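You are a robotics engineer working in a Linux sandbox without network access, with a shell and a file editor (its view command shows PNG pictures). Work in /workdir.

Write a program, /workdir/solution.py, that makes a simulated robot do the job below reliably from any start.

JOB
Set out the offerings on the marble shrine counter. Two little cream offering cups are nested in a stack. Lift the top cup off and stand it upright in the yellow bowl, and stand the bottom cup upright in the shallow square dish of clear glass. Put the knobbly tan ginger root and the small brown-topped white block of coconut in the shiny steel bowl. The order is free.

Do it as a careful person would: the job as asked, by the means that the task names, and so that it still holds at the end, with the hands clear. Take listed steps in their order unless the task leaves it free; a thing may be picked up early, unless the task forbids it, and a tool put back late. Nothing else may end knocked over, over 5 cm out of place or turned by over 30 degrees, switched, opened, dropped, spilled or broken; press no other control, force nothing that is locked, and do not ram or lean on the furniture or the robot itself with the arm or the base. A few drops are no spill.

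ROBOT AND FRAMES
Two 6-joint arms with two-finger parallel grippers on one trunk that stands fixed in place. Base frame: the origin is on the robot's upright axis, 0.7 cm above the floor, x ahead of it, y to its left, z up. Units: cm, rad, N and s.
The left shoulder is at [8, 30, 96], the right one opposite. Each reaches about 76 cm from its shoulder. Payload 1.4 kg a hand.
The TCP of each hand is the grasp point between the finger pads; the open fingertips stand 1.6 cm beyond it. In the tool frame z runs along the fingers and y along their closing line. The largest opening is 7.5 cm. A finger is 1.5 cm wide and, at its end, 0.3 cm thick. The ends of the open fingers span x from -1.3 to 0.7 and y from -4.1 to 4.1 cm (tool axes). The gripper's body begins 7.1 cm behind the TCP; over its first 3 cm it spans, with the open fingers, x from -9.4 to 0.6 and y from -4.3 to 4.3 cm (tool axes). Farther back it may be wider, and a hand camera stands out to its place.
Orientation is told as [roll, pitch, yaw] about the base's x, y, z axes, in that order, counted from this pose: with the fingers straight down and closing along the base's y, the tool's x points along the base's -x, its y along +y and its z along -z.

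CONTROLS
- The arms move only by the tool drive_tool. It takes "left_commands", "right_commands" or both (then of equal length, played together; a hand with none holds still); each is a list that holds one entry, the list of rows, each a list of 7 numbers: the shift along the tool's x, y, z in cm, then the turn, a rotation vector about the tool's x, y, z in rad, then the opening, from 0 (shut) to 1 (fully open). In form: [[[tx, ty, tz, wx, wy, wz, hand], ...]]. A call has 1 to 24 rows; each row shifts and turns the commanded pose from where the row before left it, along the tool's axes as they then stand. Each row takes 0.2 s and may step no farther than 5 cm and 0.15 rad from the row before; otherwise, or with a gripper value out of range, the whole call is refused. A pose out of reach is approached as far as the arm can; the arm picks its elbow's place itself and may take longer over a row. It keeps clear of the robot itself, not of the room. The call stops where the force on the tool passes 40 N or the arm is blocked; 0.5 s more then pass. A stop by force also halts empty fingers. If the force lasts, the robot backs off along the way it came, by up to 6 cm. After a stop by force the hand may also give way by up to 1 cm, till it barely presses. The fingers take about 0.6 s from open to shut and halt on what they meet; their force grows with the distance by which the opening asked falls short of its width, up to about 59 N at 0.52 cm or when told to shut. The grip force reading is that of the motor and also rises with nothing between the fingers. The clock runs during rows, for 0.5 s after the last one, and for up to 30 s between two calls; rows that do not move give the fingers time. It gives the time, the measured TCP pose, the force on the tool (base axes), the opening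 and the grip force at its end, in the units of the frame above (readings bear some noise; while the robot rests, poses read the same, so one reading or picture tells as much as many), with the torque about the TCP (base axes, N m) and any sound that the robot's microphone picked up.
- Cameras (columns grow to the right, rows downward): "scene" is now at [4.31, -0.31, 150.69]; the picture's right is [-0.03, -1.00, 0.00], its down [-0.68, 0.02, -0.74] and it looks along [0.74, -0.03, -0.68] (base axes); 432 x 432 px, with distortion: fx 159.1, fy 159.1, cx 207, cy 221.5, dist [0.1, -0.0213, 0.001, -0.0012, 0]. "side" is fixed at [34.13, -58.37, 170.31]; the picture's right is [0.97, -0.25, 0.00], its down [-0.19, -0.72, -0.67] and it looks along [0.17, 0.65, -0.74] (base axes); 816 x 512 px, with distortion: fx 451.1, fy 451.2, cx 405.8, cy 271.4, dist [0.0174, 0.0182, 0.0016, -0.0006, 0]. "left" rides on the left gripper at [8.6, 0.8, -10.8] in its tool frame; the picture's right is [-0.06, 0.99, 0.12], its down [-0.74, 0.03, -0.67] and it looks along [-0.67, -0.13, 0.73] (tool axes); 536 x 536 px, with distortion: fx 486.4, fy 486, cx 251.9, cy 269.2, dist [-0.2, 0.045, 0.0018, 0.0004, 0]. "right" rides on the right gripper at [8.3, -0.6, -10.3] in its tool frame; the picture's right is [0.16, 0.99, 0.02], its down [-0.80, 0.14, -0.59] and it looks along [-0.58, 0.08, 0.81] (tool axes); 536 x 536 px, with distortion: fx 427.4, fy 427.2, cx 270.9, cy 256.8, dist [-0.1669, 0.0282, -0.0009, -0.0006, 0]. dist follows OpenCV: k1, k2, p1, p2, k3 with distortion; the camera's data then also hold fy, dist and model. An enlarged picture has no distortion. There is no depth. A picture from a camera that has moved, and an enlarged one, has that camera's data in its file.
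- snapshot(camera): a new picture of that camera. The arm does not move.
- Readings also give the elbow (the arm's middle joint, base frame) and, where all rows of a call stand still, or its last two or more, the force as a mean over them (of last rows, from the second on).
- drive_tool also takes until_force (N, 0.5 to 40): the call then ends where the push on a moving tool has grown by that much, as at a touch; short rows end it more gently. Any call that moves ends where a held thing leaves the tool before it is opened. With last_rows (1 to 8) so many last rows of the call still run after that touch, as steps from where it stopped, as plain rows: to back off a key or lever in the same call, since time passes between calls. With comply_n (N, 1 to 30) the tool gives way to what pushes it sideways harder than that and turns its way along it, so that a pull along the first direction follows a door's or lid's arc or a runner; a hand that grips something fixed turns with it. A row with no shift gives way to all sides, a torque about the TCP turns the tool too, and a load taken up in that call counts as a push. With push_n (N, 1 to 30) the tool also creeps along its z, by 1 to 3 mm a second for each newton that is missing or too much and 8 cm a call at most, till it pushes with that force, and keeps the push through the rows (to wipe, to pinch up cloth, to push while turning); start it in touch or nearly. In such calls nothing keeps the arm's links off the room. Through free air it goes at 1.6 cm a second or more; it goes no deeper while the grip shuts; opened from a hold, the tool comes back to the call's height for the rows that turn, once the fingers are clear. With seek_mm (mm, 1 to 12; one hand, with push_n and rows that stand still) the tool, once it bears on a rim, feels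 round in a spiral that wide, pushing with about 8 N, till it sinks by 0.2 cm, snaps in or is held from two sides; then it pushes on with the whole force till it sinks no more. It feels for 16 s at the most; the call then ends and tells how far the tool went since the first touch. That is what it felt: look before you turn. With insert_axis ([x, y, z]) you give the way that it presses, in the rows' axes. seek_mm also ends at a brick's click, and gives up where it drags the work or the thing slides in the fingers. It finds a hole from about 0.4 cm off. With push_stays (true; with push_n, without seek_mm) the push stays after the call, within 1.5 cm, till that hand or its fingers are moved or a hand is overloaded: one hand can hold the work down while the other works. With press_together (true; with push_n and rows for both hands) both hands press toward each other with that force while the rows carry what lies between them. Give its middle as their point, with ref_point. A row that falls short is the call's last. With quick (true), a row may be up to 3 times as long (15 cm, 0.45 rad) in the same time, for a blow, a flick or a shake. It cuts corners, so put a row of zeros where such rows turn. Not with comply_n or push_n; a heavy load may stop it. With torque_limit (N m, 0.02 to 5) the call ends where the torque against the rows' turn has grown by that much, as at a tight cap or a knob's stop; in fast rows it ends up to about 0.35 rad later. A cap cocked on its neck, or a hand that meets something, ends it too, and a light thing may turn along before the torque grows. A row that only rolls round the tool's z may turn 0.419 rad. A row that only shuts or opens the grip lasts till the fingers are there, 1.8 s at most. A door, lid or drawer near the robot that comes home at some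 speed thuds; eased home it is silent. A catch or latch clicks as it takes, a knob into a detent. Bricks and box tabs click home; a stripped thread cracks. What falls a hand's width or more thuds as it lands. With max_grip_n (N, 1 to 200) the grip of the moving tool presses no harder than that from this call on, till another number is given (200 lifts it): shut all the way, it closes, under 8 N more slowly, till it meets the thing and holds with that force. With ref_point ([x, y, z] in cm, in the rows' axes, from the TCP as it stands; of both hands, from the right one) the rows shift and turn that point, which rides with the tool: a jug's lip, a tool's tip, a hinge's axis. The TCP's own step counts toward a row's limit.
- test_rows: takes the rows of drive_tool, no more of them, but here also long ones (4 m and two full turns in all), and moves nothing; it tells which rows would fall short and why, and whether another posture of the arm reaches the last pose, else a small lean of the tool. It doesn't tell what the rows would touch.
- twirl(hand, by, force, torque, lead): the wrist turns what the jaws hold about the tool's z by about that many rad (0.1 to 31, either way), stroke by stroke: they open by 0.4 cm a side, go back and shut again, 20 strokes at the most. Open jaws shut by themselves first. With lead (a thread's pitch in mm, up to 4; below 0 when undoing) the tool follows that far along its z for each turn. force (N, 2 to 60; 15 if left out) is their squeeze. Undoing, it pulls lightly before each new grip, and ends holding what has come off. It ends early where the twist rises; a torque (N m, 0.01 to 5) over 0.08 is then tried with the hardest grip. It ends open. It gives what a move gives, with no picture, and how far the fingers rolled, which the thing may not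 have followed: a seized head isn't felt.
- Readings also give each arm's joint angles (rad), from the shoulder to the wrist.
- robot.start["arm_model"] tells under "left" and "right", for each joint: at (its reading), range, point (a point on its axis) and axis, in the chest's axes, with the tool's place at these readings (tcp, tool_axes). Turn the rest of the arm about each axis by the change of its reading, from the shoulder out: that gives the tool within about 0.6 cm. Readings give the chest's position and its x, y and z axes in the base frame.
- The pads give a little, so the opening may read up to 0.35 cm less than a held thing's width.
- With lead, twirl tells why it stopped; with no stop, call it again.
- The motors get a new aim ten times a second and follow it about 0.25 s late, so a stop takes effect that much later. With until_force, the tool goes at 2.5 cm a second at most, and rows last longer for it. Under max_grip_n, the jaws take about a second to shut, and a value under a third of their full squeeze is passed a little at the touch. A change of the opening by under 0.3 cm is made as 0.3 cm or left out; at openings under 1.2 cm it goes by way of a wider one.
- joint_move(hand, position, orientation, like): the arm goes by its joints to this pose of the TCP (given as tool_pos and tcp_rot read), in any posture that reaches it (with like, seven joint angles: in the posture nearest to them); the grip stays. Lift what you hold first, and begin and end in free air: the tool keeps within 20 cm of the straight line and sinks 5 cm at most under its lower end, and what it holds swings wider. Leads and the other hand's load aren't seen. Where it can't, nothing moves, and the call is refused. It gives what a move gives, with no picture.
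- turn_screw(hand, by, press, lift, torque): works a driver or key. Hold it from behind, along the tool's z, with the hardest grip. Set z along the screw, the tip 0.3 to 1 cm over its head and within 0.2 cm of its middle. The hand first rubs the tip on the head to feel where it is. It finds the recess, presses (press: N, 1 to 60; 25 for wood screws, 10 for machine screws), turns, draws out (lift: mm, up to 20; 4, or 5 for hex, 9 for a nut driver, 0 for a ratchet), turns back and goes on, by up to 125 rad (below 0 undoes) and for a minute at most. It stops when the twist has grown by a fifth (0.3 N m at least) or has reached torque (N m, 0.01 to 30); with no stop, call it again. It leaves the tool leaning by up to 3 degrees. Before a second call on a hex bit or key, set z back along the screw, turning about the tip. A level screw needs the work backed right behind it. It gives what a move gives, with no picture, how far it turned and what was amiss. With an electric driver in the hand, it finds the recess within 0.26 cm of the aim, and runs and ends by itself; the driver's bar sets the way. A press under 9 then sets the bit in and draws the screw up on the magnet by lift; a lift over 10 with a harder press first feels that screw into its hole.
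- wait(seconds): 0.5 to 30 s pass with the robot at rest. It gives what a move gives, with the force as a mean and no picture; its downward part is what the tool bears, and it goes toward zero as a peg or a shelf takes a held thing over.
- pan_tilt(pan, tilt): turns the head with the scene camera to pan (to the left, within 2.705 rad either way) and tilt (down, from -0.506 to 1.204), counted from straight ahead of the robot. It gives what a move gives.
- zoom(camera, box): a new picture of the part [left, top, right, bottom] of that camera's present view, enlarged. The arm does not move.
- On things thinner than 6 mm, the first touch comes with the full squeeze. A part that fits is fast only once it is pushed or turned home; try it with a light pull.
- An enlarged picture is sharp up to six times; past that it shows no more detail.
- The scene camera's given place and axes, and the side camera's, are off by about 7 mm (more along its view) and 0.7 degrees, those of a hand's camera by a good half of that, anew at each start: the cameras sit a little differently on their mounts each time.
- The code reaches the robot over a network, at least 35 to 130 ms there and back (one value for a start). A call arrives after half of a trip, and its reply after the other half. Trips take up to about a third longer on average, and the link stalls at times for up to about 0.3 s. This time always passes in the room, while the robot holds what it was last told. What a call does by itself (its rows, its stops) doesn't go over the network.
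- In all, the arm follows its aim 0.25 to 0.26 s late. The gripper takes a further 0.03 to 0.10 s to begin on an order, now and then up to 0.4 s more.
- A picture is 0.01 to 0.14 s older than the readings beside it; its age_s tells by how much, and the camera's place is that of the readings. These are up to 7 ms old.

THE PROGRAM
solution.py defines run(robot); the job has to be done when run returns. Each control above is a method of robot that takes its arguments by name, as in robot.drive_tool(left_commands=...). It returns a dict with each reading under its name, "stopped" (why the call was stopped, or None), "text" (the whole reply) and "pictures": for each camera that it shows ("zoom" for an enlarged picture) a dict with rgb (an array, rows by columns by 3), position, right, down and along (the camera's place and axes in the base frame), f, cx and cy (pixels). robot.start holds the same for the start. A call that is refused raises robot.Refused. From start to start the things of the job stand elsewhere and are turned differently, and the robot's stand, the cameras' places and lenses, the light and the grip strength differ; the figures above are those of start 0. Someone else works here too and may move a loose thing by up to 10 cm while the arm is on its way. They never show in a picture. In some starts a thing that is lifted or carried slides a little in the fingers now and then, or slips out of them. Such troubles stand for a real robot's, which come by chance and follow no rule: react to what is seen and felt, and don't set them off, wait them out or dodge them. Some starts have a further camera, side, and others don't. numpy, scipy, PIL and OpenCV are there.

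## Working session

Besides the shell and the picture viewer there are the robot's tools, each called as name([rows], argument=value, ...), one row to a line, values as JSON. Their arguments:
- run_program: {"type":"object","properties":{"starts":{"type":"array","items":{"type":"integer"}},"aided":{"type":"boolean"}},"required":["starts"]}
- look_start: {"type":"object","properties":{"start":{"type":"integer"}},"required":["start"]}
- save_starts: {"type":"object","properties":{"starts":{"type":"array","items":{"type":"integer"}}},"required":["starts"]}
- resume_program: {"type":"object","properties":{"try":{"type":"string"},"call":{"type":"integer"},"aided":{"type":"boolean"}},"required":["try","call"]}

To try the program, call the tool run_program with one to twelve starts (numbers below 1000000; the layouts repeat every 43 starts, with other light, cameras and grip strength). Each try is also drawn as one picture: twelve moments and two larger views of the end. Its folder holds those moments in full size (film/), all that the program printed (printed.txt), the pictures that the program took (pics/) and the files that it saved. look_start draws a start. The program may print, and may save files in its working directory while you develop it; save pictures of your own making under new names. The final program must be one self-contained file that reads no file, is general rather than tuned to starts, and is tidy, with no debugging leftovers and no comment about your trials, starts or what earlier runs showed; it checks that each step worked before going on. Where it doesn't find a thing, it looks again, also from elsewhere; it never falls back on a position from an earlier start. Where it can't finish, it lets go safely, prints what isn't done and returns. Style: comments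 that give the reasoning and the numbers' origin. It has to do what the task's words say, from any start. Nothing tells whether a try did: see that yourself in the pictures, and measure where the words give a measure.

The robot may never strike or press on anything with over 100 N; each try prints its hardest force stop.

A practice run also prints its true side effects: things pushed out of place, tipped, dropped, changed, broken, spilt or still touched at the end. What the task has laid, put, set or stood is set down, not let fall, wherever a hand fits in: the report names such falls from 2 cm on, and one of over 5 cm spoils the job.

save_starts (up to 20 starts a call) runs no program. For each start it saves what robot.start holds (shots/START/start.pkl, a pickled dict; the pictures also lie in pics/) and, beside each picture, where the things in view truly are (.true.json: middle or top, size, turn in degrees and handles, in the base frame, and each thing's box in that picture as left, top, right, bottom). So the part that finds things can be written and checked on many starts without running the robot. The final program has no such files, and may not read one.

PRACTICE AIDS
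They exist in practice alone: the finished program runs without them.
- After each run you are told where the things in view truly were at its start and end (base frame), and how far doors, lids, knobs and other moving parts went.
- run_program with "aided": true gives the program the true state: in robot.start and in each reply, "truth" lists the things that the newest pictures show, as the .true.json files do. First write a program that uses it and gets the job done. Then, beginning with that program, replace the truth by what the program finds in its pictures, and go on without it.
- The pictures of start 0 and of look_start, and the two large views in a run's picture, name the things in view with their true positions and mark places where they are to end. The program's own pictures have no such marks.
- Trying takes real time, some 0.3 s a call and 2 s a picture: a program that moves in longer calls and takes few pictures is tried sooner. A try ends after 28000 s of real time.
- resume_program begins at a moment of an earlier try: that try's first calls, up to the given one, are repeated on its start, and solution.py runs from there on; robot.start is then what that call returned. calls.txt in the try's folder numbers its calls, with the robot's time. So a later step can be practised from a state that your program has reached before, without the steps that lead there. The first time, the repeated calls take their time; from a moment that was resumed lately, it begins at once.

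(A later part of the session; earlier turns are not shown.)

View /workdir/dev/m.png

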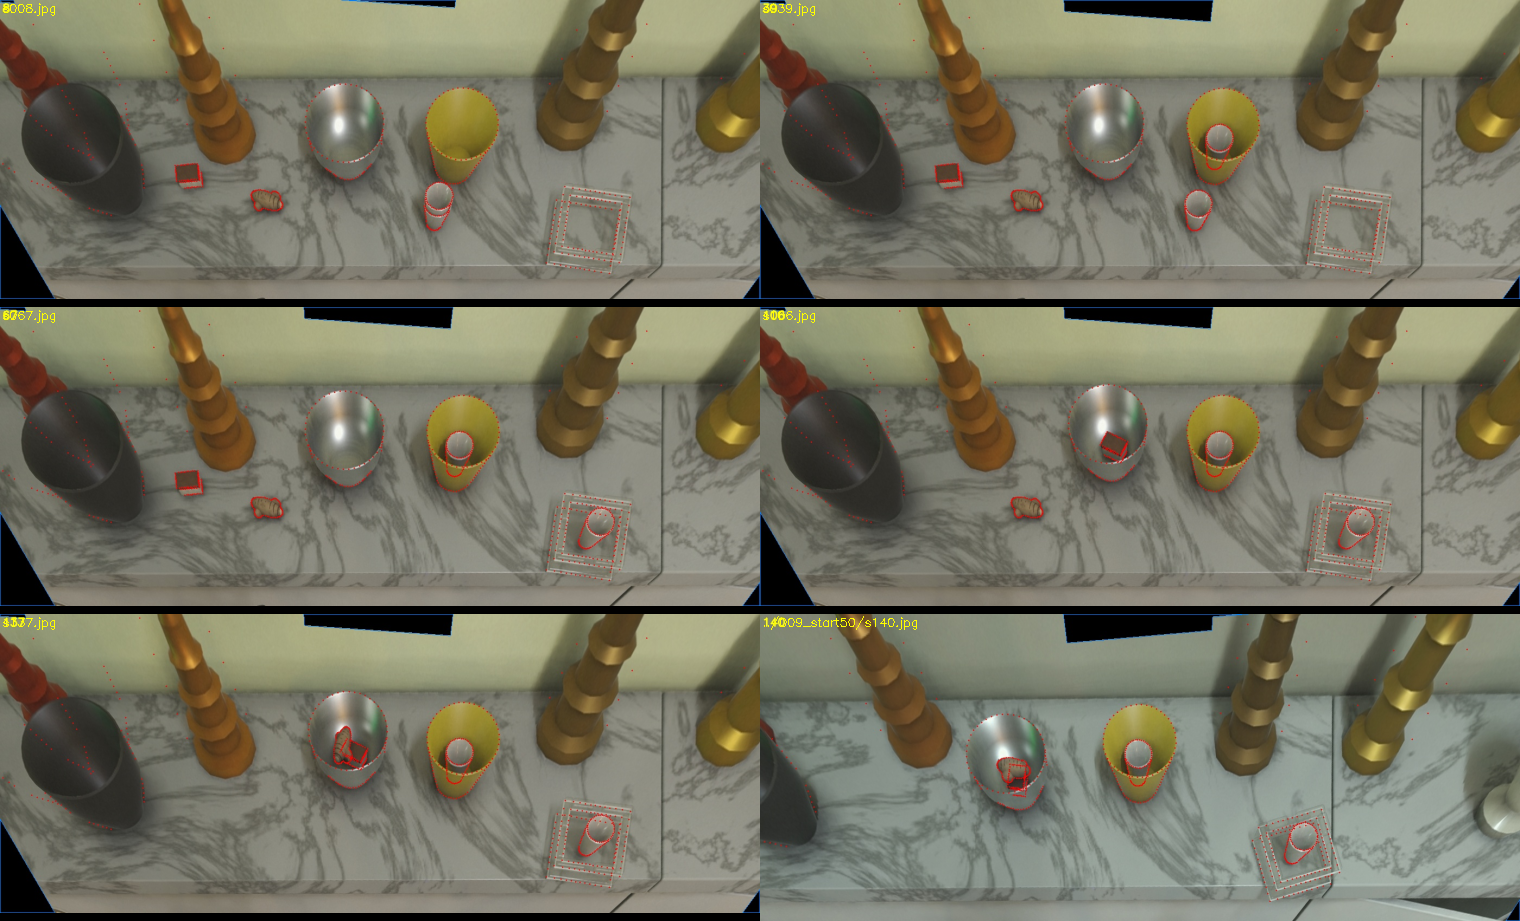

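```bash
cd /workdir/dev; ls; cat build.sh; wc -l parts/*; cat parts/00_head.py parts/10_picture.py
```

```text
build.sh
debug.py
e1.py
e2.py
e3.py
g.py
kin.py
lib.py
m.png
m2.png
mont.py
mov.py
old
out.txt
ov.py
parts
reg.pkl
tab.py
util.py
v1.py
v10.py
v11.py
v12.py
v13.py
v14.py
v2.py
v3.py
v4.py
v5.py
v6.py
v7.py
v8.py
v9.py
x1.py
#!/bin/sh
cd /workdir/dev
if [ "$1" = final ]; then cat parts/*.py > ../solution.py; else cat parts/*.py debug.py $1 > ../solution.py; fi
python3 -m py_compile ../solution.py && wc -l ../solution.py; rm -rf ../__pycache__
   73 parts/00_head.py
  112 parts/10_picture.py
  241 parts/20_shapes.py
  220 parts/30_survey.py
  251 parts/40_arm.py
  167 parts/50_plan.py
  193 parts/60_job.py
 1257 total
"""Set out the offerings on the shrine counter."""
import copy
import functools
import itertools
from collections import namedtuple

import cv2
import numpy as np
from scipy import ndimage
from scipy.optimize import least_squares
from scipy.spatial.transform import Rotation

UP = np.array([0.0, 0.0, 1.0])
LEVEL = np.array([1.0, 1.0, 0.0])
DEGREE = np.pi / 180

HOMES = {"top cup": "yellow", "bottom cup": "glass", "coconut": "steel", "ginger": "steel"}
FOODS = ("coconut", "ginger")
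SLAB = 3.0  # thickness of the marble, cm
SPAN = 70.0  # the arms reach no farther than this along the counter, either way


class Setback(Exception):
    """A step didn't work; the job looks again and tries anew."""


def turn(vector):
    """Rotation matrix (or matrices) of a rotation vector."""
    return Rotation.from_rotvec(vector).as_matrix()


def turn_vector(matrix):
    return Rotation.from_matrix(matrix).as_rotvec()


def heading(angle):
    """Level unit vector(s) at this angle from the base's x."""
    return np.stack([np.cos(angle), np.sin(angle), np.zeros_like(angle)], -1)


def bearing(vector):
    return np.arctan2(vector[..., 1], vector[..., 0])


def length(vector):
    return np.linalg.norm(vector, axis=-1)


def unit(vector):
    return vector / np.maximum(length(vector), 1e-9)[..., None]


def combinations(*values):
    """Every combination of these values, as one flat array for each."""
    return [grid.ravel() for grid in np.meshgrid(*values, indexing="ij")]


def blur(image, sigma):
    return cv2.GaussianBlur(image, (0, 0), sigma)


def grow(mask, pixels):
    """The mask widened by so many pixels."""
    return cv2.distanceTransform((~mask).astype(np.uint8), cv2.DIST_L2, 3) <= pixels


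def sample(image, uv):
    """Bilinear values of an image at pixel places of any shape; 0 outside it."""
    flat = np.nan_to_num(uv).reshape(-1, uv.shape[-2], 2).clip(-9e3, 9e3).astype(np.float32)
    values = cv2.remap(image, flat, None, cv2.INTER_LINEAR)
    return values.reshape(uv.shape[:-1] + image.shape[2:])


# ------------------------------------------------------------------ pictures

class Picture:
    """An image with its camera. `axes` holds right, down and along as columns."""

    def __init__(self, rgb, position, axes, focal, centre, dist=None):
        self.rgb = np.asarray(rgb, np.float32)
        self.position = np.array(position, float)
        self.axes = np.array(axes, float)
        self.focal = np.array(focal, float)
        self.centre = np.array(centre, float)
        self.dist = np.zeros(5) if dist is None else np.array(dist, float)
        self.valid = np.ones(self.rgb.shape[:2], bool)

    @classmethod
    def of(cls, data):
        axes = np.column_stack([data["right"], data["down"], data["along"]])
        return cls(data["rgb"], data["position"], axes, [data["f"], data.get("fy", data["f"])],
                   [data["cx"], data["cy"]], data.get("dist"))

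    def moved(self, position, axes):
        """The picture with its camera carried from a frame's own axes to where that frame stands."""
        return Picture(self.rgb, position + axes @ self.position, axes @ self.axes,
                       self.focal, self.centre, self.dist)

    def halved(self):
        rgb = cv2.resize(self.rgb, None, fx=0.5, fy=0.5, interpolation=cv2.INTER_AREA)
        return Picture(rgb, self.position, self.axes, self.focal / 2, self.centre / 2 - 0.25, self.dist)

    def pixels(self):
        rows, columns = self.rgb.shape[:2]
        return np.stack(np.meshgrid(np.arange(columns), np.arange(rows)), -1).astype(float)

    def project(self, points):
        local = (points - self.position) @ self.axes
        depth = np.maximum(local[..., 2], 1e-3)
        x, y = local[..., 0] / depth, local[..., 1] / depth
        if self.dist.any():
            k1, k2, p1, p2, k3 = self.dist
            # The lens polynomial folds back far outside the image, so it is cut off there.
            r2 = np.minimum(x * x + y * y, 3.0)
            gain = 1 + r2 * (k1 + r2 * (k2 + r2 * k3))
            x, y = (x * gain + 2 * p1 * x * y + p2 * (r2 + 2 * x * x),
                    y * gain + 2 * p2 * x * y + p1 * (r2 + 2 * y * y))
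        return np.stack([x, y], -1) * self.focal + self.centre

    def rays(self, uv):
        xy = (np.asarray(uv, float) - self.centre) / self.focal
        if self.dist.any():
            xy = cv2.undistortPoints(xy.reshape(-1, 1, 2), np.eye(3), self.dist).reshape(xy.shape)
        return np.concatenate([xy, np.ones_like(xy[..., :1])], -1) @ self.axes.T

    def on_level(self, uv, z):
        """Where the rays through these pixels come down to the height z."""
        rays = self.rays(uv)
        return self.position + rays * (z - self.position[2]) / np.minimum(rays[..., 2:], -1e-3)


def top_view(pictures, middle, yaw, extent, scale):
    """Pictures from one place, redrawn as one that looks straight down.

    `yaw` is the heading of its upward direction; it spans `extent` cm about `middle`
    at `scale` pixels a cm. Level circles and squares keep their shape in it.
    """
    columns, rows = (int(e * scale) for e in extent)
    axes = np.column_stack([heading(yaw - np.pi / 2), -heading(yaw), -UP])
    local = (middle - pictures[0].position) @ axes
    view = Picture(np.zeros((rows, columns, 3)), pictures[0].position, axes, [local[2] * scale] * 2,
                   np.array([columns, rows]) / 2 - local[:2] * scale)
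    points = view.on_level(view.pixels(), middle[2])
    total = np.full((rows, columns), 1e-6, np.float32)
    for picture in pictures:
        uv = picture.project(points)
        border = np.minimum(uv, np.array(picture.rgb.shape[1::-1]) - 1 - uv).min(-1)
        weight = np.clip(border - 1, 0, 60).astype(np.float32) ** 2  # fade, so seams make no edges
        view.rgb += sample(picture.rgb, uv) * weight[..., None]
        total += weight
    view.rgb /= total[..., None]
    view.valid = total > 0.5
    return view


def hull_mask(picture, points):
    """The part of a picture that the convex hull of these points covers."""
    mask = np.zeros(picture.rgb.shape[:2], np.uint8)
    points = points[(points - picture.position) @ picture.axes[:, 2] > 0.5]
    if len(points) > 2:
        corners = picture.project(points).clip(-9e3, 9e3).round().astype(np.int32)
        cv2.fillConvexPoly(mask, cv2.convexHull(corners), 1)
    return mask > 0


def covered(picture, bodies):
    """The part of a picture that these things or arms cover."""
    mask = np.zeros(picture.rgb.shape[:2], bool)
    for body in bodies:
        mask |= body.mask(picture)
    return mask


def colours(rgb, marble):
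    """Colour classes as masks. They are told against the marble, so a colour cast cancels."""
    tint = np.log((blur(rgb, 1.2) + 3) / (np.median(rgb[marble], 0) + 3))
    red, green, blue = np.moveaxis(tint, -1, 0)
    dark = green < -0.75
    yellow = green - blue > np.maximum(0.45, 2.2 * (red - green))
    warm = (red - blue > 0.2) & (red - green > 0.06) & ~yellow
    brown = warm & (2 * (red - 2 * green + blue) - green > 0.47)  # redder and darker than tan
    return {"dark": dark & (red - blue < 0.25), "yellow": yellow, "warm": warm, "brown": brown,
            "tan": warm & ~brown, "plain": (np.abs(red - blue) < 0.3) & ~dark}
```

```bash
cd /workdir/dev; cat parts/20_shapes.py
```

```text
# -------------------------------------------------------------------- shapes

class Shape:
    """A round or square body, told by (radius, height) pairs in cm.

    wall: the outside, from foot to rim. hollow: the inside, from the axis out to the rim.
    rings: level edges seen all round from above. arcs: level edges seen on the near side only.
    spine: how much farther the body reaches along its x than its radius says.
    """

    def __init__(self, wall, hollow=(), rings=(), arcs=(), spine=0.0, square=False):
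        self.wall = np.array(wall, float)
        self.radius, self.height = self.wall[:, 0].max(), self.wall[-1, 1]
        self.top = np.array([*(hollow or [(0, self.height)]), (self.radius, self.height)], float)
        self.floor = self.top[0, 1]
        self.rings, self.arcs, self.spine, self.square = list(rings), list(arcs), spine, square

    def ring(self, radius, height, count=44):
        """Points on a level ring, and its outward normals there."""
        out = heading((np.arange(count) + 0.499) * 2 * np.pi / count)
        points = out / np.abs(out).max(1, keepdims=True) if self.square else out
        return points * (radius + self.spine, radius, 0) + height * UP, np.trunc(points) if self.square else out

    def surface(self):
        return np.vstack([self.ring(radius, height, 20)[0] for radius, height in self.wall])

    def depths(self):
        """Signed distance from the body by height (from -5 cm on) and radius, in half millimetres."""
        solid = np.zeros((1000, 400), np.uint8)
        section = np.vstack([(0, 0), self.wall, self.top[::-1]]) + (0, 5)
        cv2.fillPoly(solid, [np.round(section * 20).astype(np.int32)], 1)
        outside, inside = (cv2.distanceTransform(part, cv2.DIST_L2, 5) for part in (1 - solid, solid))
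        return (outside - inside) / 20

    def radii(self, points):
        x, y = np.maximum(np.abs(points[..., 0]) - self.spine, 0), np.abs(points[..., 1])
        return np.maximum(x, y) if self.square else np.sqrt(x * x + y * y)

    def outline(self, eyes):
        """Points, tangents and visibility of the edges seen from these eyes, in the body's frame."""
        flare = (self.wall[1, 0] - self.wall[0, 0]) / (self.wall[1, 1] - self.wall[0, 1])
        parts = []
        for radius, height in self.rings + self.arcs:
            edge, out = self.ring(radius, height)
            seen = ((eyes[:, None] - edge) * (out - flare * UP)).sum(-1) > 0
            if (radius, height) in self.rings:
                seen |= eyes[:, 2:] > height
            parts.append((np.broadcast_to(edge, seen.shape + (3,)),
                          np.broadcast_to(np.cross(UP, out), seen.shape + (3,)), seen))
        if not self.square:
            parts += self.flanks(eyes)
        return [np.concatenate(column, 1) for column in zip(*parts)]

    def flanks(self, eyes):
        """The two lines on a round wall along which the sight lines graze it."""
        heights = np.linspace(0.08, 0.92, 12) * self.height
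        radii = np.interp(heights, self.wall[:, 1], self.wall[:, 0])
        flares = (np.interp(heights + 0.01, self.wall[:, 1], self.wall[:, 0]) - radii) / 0.01
        cosine = (radii + flares * (eyes[:, 2:] - heights)) / length(eyes[:, None, :2])
        parts = []
        for sign in (1, -1):
            out = heading(bearing(eyes)[:, None] + sign * np.arccos(cosine.clip(-1, 1)))
            parts.append((out * radii[:, None] + heights[:, None] * UP, out * flares[:, None] + UP,
                          np.abs(cosine) < 1))
        return parts


class Lumpy(Shape):
    """A body whose outline is that of a few overlapping ellipsoids, given as (centre, radii)."""

    def __init__(self, lumps, wall, spine):
        super().__init__(wall, spine=spine)
        self.lumps = np.array(lumps, float)
        ball = unit(np.column_stack(combinations(*[(-1.0, 0, 1)] * 3)))
        self.surface = np.vstack([centre + radii * ball for centre, radii in self.lumps])

    def outline(self, eyes):
        parts = []
        for index, (centre, radii) in enumerate(self.lumps):
            sight = (eyes - centre) / radii  # so scaled, the lump is a ball of radius 1
            share = 1 / length(sight)[:, None, None]
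            first = unit(np.cross(sight, UP + 0.01))[:, None]
            second = np.cross(unit(sight)[:, None], first)
            angles = np.arange(0, 2 * np.pi, 0.6 / radii.sum())[:, None]
            circle = np.cos(angles) * first + np.sin(angles) * second
            limb = centre + radii * (share ** 2 * sight[:, None] + np.sqrt(1 - share ** 2) * circle)
            seen = np.ones(limb.shape[:2], bool)
            for other, size in np.delete(self.lumps, index, 0):
                seen &= length(np.cross((limb - other) / size, unit((limb - eyes[:, None]) / size))) > 1
            parts.append((limb, (np.cos(angles) * second - np.sin(angles) * first) * radii, seen))
        return [np.concatenate(column, 1) for column in zip(*parts)]


SHAPES = {
    "cup": Shape([(1.41, 0), (2.4, 3.62)], rings=[(2.28, 3.6)], arcs=[(1.41, 0)]),
    "stack": Shape([(1.41, 0), (2.4, 3.62), (2.1, 3.63), (2.4, 4.82)],
                   rings=[(2.28, 4.8)], arcs=[(2.28, 3.62), (1.41, 0)]),
    "yellow": Shape([(3.42, 0), (5.98, 6.15)], hollow=[(0, 0.7), (2.8, 0.7), (5.3, 6.15)],
                    rings=[(5.93, 6.13)], arcs=[(3.35, 0)]),
    "steel": Shape([(3.4, 0), (4.65, 1.5), (6.1, 3.35), (6.45, 5.6)],
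                   hollow=[(0, 0.7), (3.2, 0.7), (5.5, 3.4), (6.0, 5.6)], rings=[(6.5, 5.6)], arcs=[(3.4, 0.1)]),
    "glass": Shape([(6.0, 0), (6.0, 2.7)], hollow=[(0, 1.2), (4.6, 1.2), (4.7, 2.7)],
                   rings=[(5.92, 2.52), (4.65, 2.45), (5.95, 0.08)], square=True),
    "coconut": Shape([(1.42, 0), (1.42, 1.6)], rings=[(1.43, 1.5)], arcs=[(1.33, 1.15), (1.3, 0.15)],
                     spine=0.62, square=True),
    "ginger": Lumpy([[(0, 0, 1.1), (2.92, 1.23, 1.09)], [(1.09, 1.17, 0.8), (0.92, 0.92, 0.68)],
                     [(-1.43, -1.12, 0.73), (0.67, 0.67, 0.54)]], [(1.2, 0), (1.7, 0.9), (0.5, 2.2)], spine=1.3),
    "pagoda": Shape([(6.0, 0), (0.5, 40)]),
    "censer": Shape([(4.2, 0), (7.2, 4.5), (8.0, 9.1)]),
}

# The colour class of each kind, and the share of its outline's inside that should have it.
LOOKS = {"cup": ("plain", 0.3), "stack": ("plain", 0.6), "yellow": ("yellow", 0.6), "steel": ("plain", 0.5),
         "glass": ("plain", 0.6), "coconut": ("brown", 0.3), "ginger": ("tan", 0.5)}


class Thing:
    """A shape whose foot is at `place`; `score` tells how well it matched its picture."""

    def __init__(self, kind, place, axes=np.eye(3), scale=1.0, score=0.0):
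        self.kind, self.shape, self.score = kind, SHAPES[kind], score
        self.place, self.axes, self.scale = np.array(place, float), axes, scale
        self.middle = self.at_height(self.shape.height / 2)
        self.surface = self.outward(self.shape.surface)

    def outward(self, points):
        """Points of the shape's frame in the frame that the thing stands in."""
        return self.place + self.scale * points @ self.axes.T

    def inward(self, points):
        return (points - self.place) @ self.axes / self.scale

    def at_height(self, height):
        return self.outward(height * UP)

    def moved(self, position, axes=np.eye(3)):
        return Thing(self.kind, position + axes @ self.place, axes @ self.axes, self.scale, self.score)

    def seen_from(self, position, axes):
        return self.moved(-position @ axes, axes.T)

    def mask(self, picture):
        return hull_mask(picture, self.surface)

    def distance(self, points):
        """Signed distance of points from the body; far points read too near, but still far."""
        local = self.inward(points)
        rows = (20 * local[..., 2] + 100.5).astype(int).clip(0, 999)
        columns = (20 * self.shape.radii(local) + 0.5).astype(int).clip(0, 399)
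        return self.shape.depths[rows, columns] * self.scale

    def top_under(self, points):
        """Height of the upright body's upper surface under these points; its foot's beside it."""
        radii = self.shape.radii(self.inward(points))
        return self.place[2] + self.scale * np.interp(radii, *self.shape.top.T, right=0)


# ------------------------------------------------------------ outline fitting

def climb(score, start, spread, rounds=8, count=120):
    """Maximise score(vectors) near `start` by drawing samples about the best so far."""
    random = np.random.default_rng(0)
    best, middle, spread = np.array(start, float), np.array(start, float), np.array(spread, float)
    for _ in range(rounds):
        tries = np.vstack([best, middle, middle + spread * random.standard_normal((count, len(best)))])
        scores = score(tries)
        order = np.argsort(-scores)[:8]
        best = tries[order[0]]
        middle = (best + tries[order[:4]].mean(0)) / 2
        spread = 0.35 * spread + 0.5 * np.sqrt(((tries[order] - middle) ** 2).mean(0))
    return best, float(scores[order[0]])


class Edges:
    """Which way the edges of a picture run, whatever their contrast.

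    The field is the colour structure tensor over the edge energy near by, so that the faint rim
    of a cream cup on marble counts about as much as a strong edge, and veins average out to 0.
    """

    def __init__(self, picture, hidden):
        self.picture, self.hidden = picture, hidden
        self.fields = {}

    def field(self, soft, hue_only=False):
        """The two tensor terms and whether a pixel is seen, blurred by `soft` pixels."""
        key = soft, hue_only
        if key not in self.fields:
            self.fields[key] = blur(self.field(0, hue_only), soft) if soft else self.tensor(hue_only)
        return self.fields[key]

    def tensor(self, hue_only):
        sigma = 1.8 if hue_only else 1.0
        image = blur(np.log(self.picture.rgb + 20), sigma)
        if hue_only:
            image -= image.mean(-1, keepdims=True)
        gx, gy = (cv2.Sobel(image, -1, *order, scale=1 / 8) for order in ((1, 0), (0, 1)))
        energy = (gx * gx + gy * gy).sum(-1)
        grain = 2 * np.percentile(energy[self.picture.valid], 30) + 1e-9
        norm = energy / 2 + blur(energy, 3 * sigma) + grain
        field = np.dstack([(gx * gx - gy * gy).sum(-1), 2 * (gx * gy).sum(-1), norm]) / norm[..., None]
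        return field * ~grow(self.hidden, 4)[..., None]

    def support(self, points, tangents, visible, soft=0.8, hue_only=False):
        """Mean agreement (about 0 by chance, about 1 at best) of 3-D curves with the edges."""
        uv = self.picture.project(points)
        u, v = np.moveaxis(unit(self.picture.project(points + 0.01 * tangents) - uv), -1, 0)
        a, b, seen = np.moveaxis(sample(self.field(soft, hue_only), uv), -1, 0)
        agreement = ((a * (v * v - u * u) - 2 * b * u * v) * visible).sum(-1)
        # Hidden stretches are excused, but no more than six tenths of an outline.
        return agreement / (np.maximum((seen * visible).sum(-1), 0.4 * visible.sum(-1)) + 1e-6)

    def fit(self, thing, shift=(0.3, 0.3, 0), twist=(0, 0, 0), size=0.0, soft=2.5):
        """The thing moved to match best. The numbers say how far it may be off, in cm, rad and share."""
        spread = np.array([*shift, *twist, size], float)
        # The ginger's dark rings would pass for its outline, but they have its hue.
        hue_only = thing.kind == "ginger"

        def changed(changes):
            turns = turn(changes[:, 3:6])
            places = thing.middle + changes[:, :3] + turns @ (thing.place - thing.middle)
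            return places, turns @ thing.axes, thing.scale + changes[:, 6:]

        def scores(changes, softness):
            places, axes, scales = changed(changes)
            eyes = np.einsum("ni,nij->nj", self.picture.position - places, axes) / scales
            points, tangents, visible = thing.shape.outline(eyes)
            frames = axes.transpose(0, 2, 1) * scales[..., None]
            stray = ((changes / np.maximum(spread, 1e-6)) ** 2).sum(1)
            return self.support(points @ frames + places[:, None], tangents @ frames, visible,
                                softness, hue_only) - 0.004 * stray

        count = 30 * np.count_nonzero(spread)
        change, _ = climb(lambda changes: scores(changes, soft), np.zeros(7), spread, count=count)
        change, score = climb(lambda changes: scores(changes, 1.0), change, 0.2 * spread, 6, count)
        places, axes, scales = changed(change[None])
        return Thing(thing.kind, places[0], axes[0], scales[0, 0], score)
```

```bash
cd /workdir/dev; cat parts/30_survey.py
```

```text
# ------------------------------------------------- the counter from the head

class Counter:
    """The marble top: its height, the heading to its wall, and how far off its edge and the wall are."""

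    def __init__(self, z, yaw, front, back):
        self.z, self.yaw, self.front, self.back = z, yaw, front, back
        self.inward, self.leftward = heading(yaw), heading(yaw + np.pi / 2)
        self.middle = self.inward * (front + back) / 2 + z * UP

    def covers(self, points, margin=0.0):
        depth = points @ self.inward
        return (depth > self.front + margin) & (depth < self.back - margin)

    def distance(self, points):
        """Distance from the counter and its wall; the edge is known to a centimetre or so."""
        depth = points @ self.inward
        return np.minimum(np.maximum(points[..., 2] - self.z, self.front - 1.2 - depth), self.back - 1.2 - depth)


def counter_heading(picture, pan, z):
    """The heading, near the head's, across which the longest straight lines run."""
    image = blur(np.log(top_view([picture], 65 * heading(pan) + z * UP, pan, (150, 130), 3).rgb + 20), 0.8)

    def straightness(degrees):
        warp = cv2.getRotationMatrix2D((225, 195), -degrees, 1) - [0, 0, 75]
        strip = cv2.warpAffine(image, warp, (300, 210))
        return (np.median(np.gradient(strip, axis=0), 1) ** 2).sum()

    return pan + max(np.arange(-25, 25.1, 0.5), key=straightness) * DEGREE


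def find_counter(pictures, yaw, z, per_cm, arms):
    """The counter is the band with veins; the wall behind it and the doors below it are plain."""
    view = top_view(pictures, 65 * heading(yaw) + z * UP, yaw, (110, 80), per_cm)
    change = np.abs(np.gradient(blur(np.log(view.rgb.mean(-1) + 20), 0.3 * per_cm), axis=1))
    change[~view.valid | covered(view, arms)] = 0
    veined = np.percentile(change, 60, axis=1)
    gain = np.cumsum(np.minimum(veined / (np.percentile(veined, 80) + 1e-9), 0.7) - 0.35)
    last = np.argmax(gain - np.minimum.accumulate(gain))
    first = np.argmin(gain[:last + 1])
    # The band ends at the lower edge of the slab's front face, which is veined too.
    return Counter(z, yaw, view.on_level([0, last], z - SLAB) @ heading(yaw),
                   view.on_level([0, first], z) @ heading(yaw))


class Survey:
    """The counter as the head camera sees it, redrawn from above, and the things in it."""

    PER_CM = 10  # about the detail that the head camera's enlargements hold at the counter

    def __init__(self, pictures, counter, arms):
        self.counter = counter
        self.view = top_view(pictures, counter.middle + 4 * counter.inward, counter.yaw,
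                             (2 * SPAN, counter.back - counter.front + 20), self.PER_CM)
        self.hidden = covered(self.view, arms) | ~self.view.valid
        self.ground = self.view.on_level(self.view.pixels(), counter.z)
        self.top = counter.covers(self.ground, 0.5) & ~self.hidden
        self.colours = colours(self.view.rgb, self.top)
        self.edges = Edges(self.view, self.hidden)

    def rim_response(self, thing):
        """How well the thing's top rings match about every second pixel; they look alike everywhere."""
        rings = [thing.shape.ring(radius, height) for radius, height in thing.shape.rings[:2]]
        points, out = (np.vstack(column) for column in zip(*rings))
        uv = self.view.project(thing.outward(points)) - self.view.project(thing.at_height(thing.shape.height))
        uv = np.round(uv / 2).astype(int)
        u, v, _ = (out @ thing.axes.T @ self.view.axes).T
        half = np.abs(uv).max()
        kernel = np.zeros((2 * half + 1, 2 * half + 1, 2), np.float32)
        kernel[uv[:, 1] + half, uv[:, 0] + half] = np.column_stack([u * u - v * v, 2 * u * v]) / len(u)
        field = self.edges.field(2.0)[::2, ::2]
        return sum(cv2.filter2D(field[..., i], -1, kernel[..., i], borderType=cv2.BORDER_CONSTANT)
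                   for i in (0, 1))

    def guesses(self, kind, z, allowed):
        """A few likely poses for a thing of this kind whose foot is at height z."""
        shape = SHAPES[kind]
        variants = [(0.0, 1.0)]
        if kind in FOODS:  # a small warm patch on a plain ground
            warm = self.colours["warm"][::2, ::2].astype(np.float32)
            responses = [blur(warm, 4) - 1.5 * blur(warm, 11)]
        else:
            if shape.square:
                variants = list(itertools.product(np.arange(0, 90, 4.5) * DEGREE, (0.9, 0.95, 1.0, 1.05)))
            responses = (self.rim_response(Thing(kind, self.counter.middle, turn(yaw * UP), scale))
                         for yaw, scale in variants)
        best, which = -1.0, 0
        for index, response in enumerate(responses):
            best, which = np.maximum(best, response), np.where(response > best, index, which)
        height = 0.6 * shape.height if kind in FOODS else shape.height
        places = self.view.on_level(self.view.pixels()[::2, ::2], z + height) - height * UP
        best = best * allowed(places)
        peaks = np.argwhere((best == ndimage.maximum_filter(best, 9)) & (best > max(0.5 * best.max(), 0.05)))
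        for row, column in sorted(peaks, key=lambda peak: -best[tuple(peak)])[:5]:
            yaw, scale = variants[which[row, column]]
            for eighth in range({"ginger": 8, "coconut": 4}.get(kind, 1)):
                yield Thing(kind, places[row, column], turn((yaw + eighth * np.pi / 4) * UP), scale)

    def refit(self, thing, size=0.0):
        """The thing fitted near where it is given; its score is cut if its colour is wrong."""
        yaw = 0.3 if thing.kind in FOODS else 0.05 * thing.shape.square
        thing = self.edges.fit(thing, twist=(0, 0, yaw), size=size)
        area = thing.mask(self.view) & ~self.hidden
        colour, least = LOOKS[thing.kind]
        thing.score *= min(1.0, (self.colours[colour] & area).sum() / max(area.sum(), 1) / least)
        return thing

    def find(self, kind, allowed=None, z=None):
        """The matches for a kind, best first, where `allowed(places)` says it may stand."""
        guesses = self.guesses(kind, self.counter.z if z is None else z, allowed or self.counter.covers)
        matches = sorted((self.refit(guess, 0.025) for guess in guesses), key=lambda thing: -thing.score)
        return [thing for thing in matches if thing.score > 0.45]

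    def is_stack(self, stack):
        """Whether a second rim shows below the top one; without it, a single cup stands there."""
        points, out = stack.shape.ring(*stack.shape.arcs[0])
        near = out @ unit(stack.inward(self.view.position) * LEVEL) > 0.3
        return self.edges.support(stack.outward(points), np.cross(UP, out) @ stack.axes.T, near) > 0.3

    def ornaments(self, things):
        """The pagodas and the censer: big coloured or dark patches, whose nearest point is their foot."""
        known = grow(covered(self.view, things), 4) | self.hidden
        known |= self.ground @ self.counter.inward < self.counter.front
        sight = (self.ground - self.view.position) * LEVEL
        found = []
        for kind, colour in (("pagoda", self.colours["warm"] | self.colours["yellow"]),
                             ("censer", self.colours["dark"])):
            labels, count = ndimage.label(grow(~grow(~colour | known, 12), 12))  # thin streaks go
            for label in range(1, count + 1):
                patch = sight[labels == label]
                if len(patch) > 50 * self.PER_CM ** 2:
                    radius, ranges = SHAPES[kind].wall[0, 0], length(patch)
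                    way = unit(patch[ranges < ranges.min() + 2 * radius].mean(0))
                    place = self.view.position + way * (ranges.min() + 0.9 * radius)
                    found.append(Thing(kind, [*place[:2], self.counter.z]))
        return found

    def chart(self, things):
        """The marble's brightness, and where nothing stands on it."""
        bare = ~grow(~self.top | ~self.colours["plain"] | covered(self.view, things), 3)
        return Chart(self.view, self.counter.z, np.dstack([np.log(self.view.rgb.mean(-1) + 10), bare]))


# ------------------------------------------ finding a hand by the marble's veins

def veins(grey, seen):
    """The fine pattern of an image, without its shading, from the seen pixels alone."""
    weight = seen.astype(np.float32)
    fine, coarse = (blur(grey * weight, sigma) / (blur(weight, sigma) + 1e-4) for sigma in (1, 5))
    return (fine - coarse) * weight


class Chart:
    """The veins of the marble as a map, on which a hand's camera finds its own pose."""

    def __init__(self, view, z, layers):
        self.view, self.z, self.layers = view, z, layers

    def matches(self, picture, hidden, window):
        """Points of the marble, and the pixels at which the picture shows their patch of veins."""
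        rays = picture.rays(picture.pixels())
        ground = picture.position + rays * (self.z - picture.position[2]) / np.minimum(rays[..., 2:], -1e-3)
        grey, bare = np.moveaxis(sample(self.layers, self.view.project(ground)), -1, 0)
        bare = (bare > 0.99) & (rays[..., 2] < -0.1) & ~hidden
        points, pixels = [], []
        if bare.sum() < 1000:
            return points, pixels
        plain = colours(picture.rgb, bare)["plain"] & ~hidden
        seen = np.pad(veins(np.log(picture.rgb.mean(-1) + 10), ~grow(~plain, 2)), window)
        drawn = veins(grey, bare)
        rows, columns = 17, 29  # wider than high, since the marble is seen at a slant
        for v, u in itertools.product(range(0, len(bare) - rows, 7), range(0, len(bare.T) - columns, 12)):
            if bare[v:v + rows, u:u + columns].mean() < 0.8:
                continue
            response = cv2.matchTemplate(seen[v:v + rows + 2 * window, u:u + columns + 2 * window],
                                         drawn[v:v + rows, u:u + columns], cv2.TM_CCOEFF_NORMED)
            _, peak, _, (i, j) = cv2.minMaxLoc(response)
            if peak > 0.5 and 0 < i < 2 * window and 0 < j < 2 * window:
                before, after = response[[j, j - 1], [i - 1, i]], response[[j, j + 1], [i + 1, i]]
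                fraction = (after - before) / (4 * peak - 2 * before - 2 * after + 1e-6)
                points.append(ground[v + rows // 2, u + columns // 2])
                pixels.append((u + columns // 2 + i - window, v + rows // 2 + j - window) + fraction)
        return np.array(points), np.array(pixels)

    def locate(self, picture, hidden, position, axes, doubt):
        """The true pose of the tool that carries this picture, or None if too few veins agree.

        `doubt` is 1 where the given pose may be off by 2 cm and 5 degrees, and less in proportion.
        """
        picture, hidden = picture.halved(), grow(hidden, 6)[::2, ::2]
        for window in (int(56 * doubt), 6, 3):
            points, pixels = self.matches(picture.moved(position, axes), hidden, window)
            if len(points) < 25:
                return None
            spread = np.array([1.5, 1.5, 1.2, 0.06, 0.06, 0.06]) * (window + 4) / 56

            def misses(change):
                step = change * spread
                return picture.moved(position + step[:3], turn(step[3:]) @ axes).project(points) - pixels

            change, agreeing = consensus(misses, 3.0 if window > 10 else 1.2)
            position, axes = position + (change * spread)[:3], turn((change * spread)[3:]) @ axes
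        return (position, axes) if agreeing >= max(25, len(points) / 2) else None


def consensus(misses, tolerance):
    """The six numbers, each about 1 in size, that bring most of `misses` under the tolerance."""
    first = misses(np.zeros(6))
    slopes = np.stack([(misses(step) - first) * 1e3 for step in np.eye(6) / 1e3], -1)
    triples = np.random.default_rng(0).integers(len(first), size=(1500, 3))
    a, b = slopes[triples].reshape(-1, 6, 6), first[triples].reshape(-1, 6, 1)
    tries = -np.linalg.solve(a.transpose(0, 2, 1) @ a + np.eye(6), a.transpose(0, 2, 1) @ b)[..., 0]
    errors = length(first + np.einsum("nij,kj->kni", slopes, tries)) / tolerance
    best = np.argmax(np.maximum(1 - errors ** 2, 0).sum(1) - 0.1 * (tries ** 2).sum(1))
    agree = errors[best] < 1
    fit = least_squares(lambda x: np.r_[misses(x)[agree].ravel(), x], tries[best], loss="soft_l1", f_scale=0.5)
    return fit.x, agree.sum()
```

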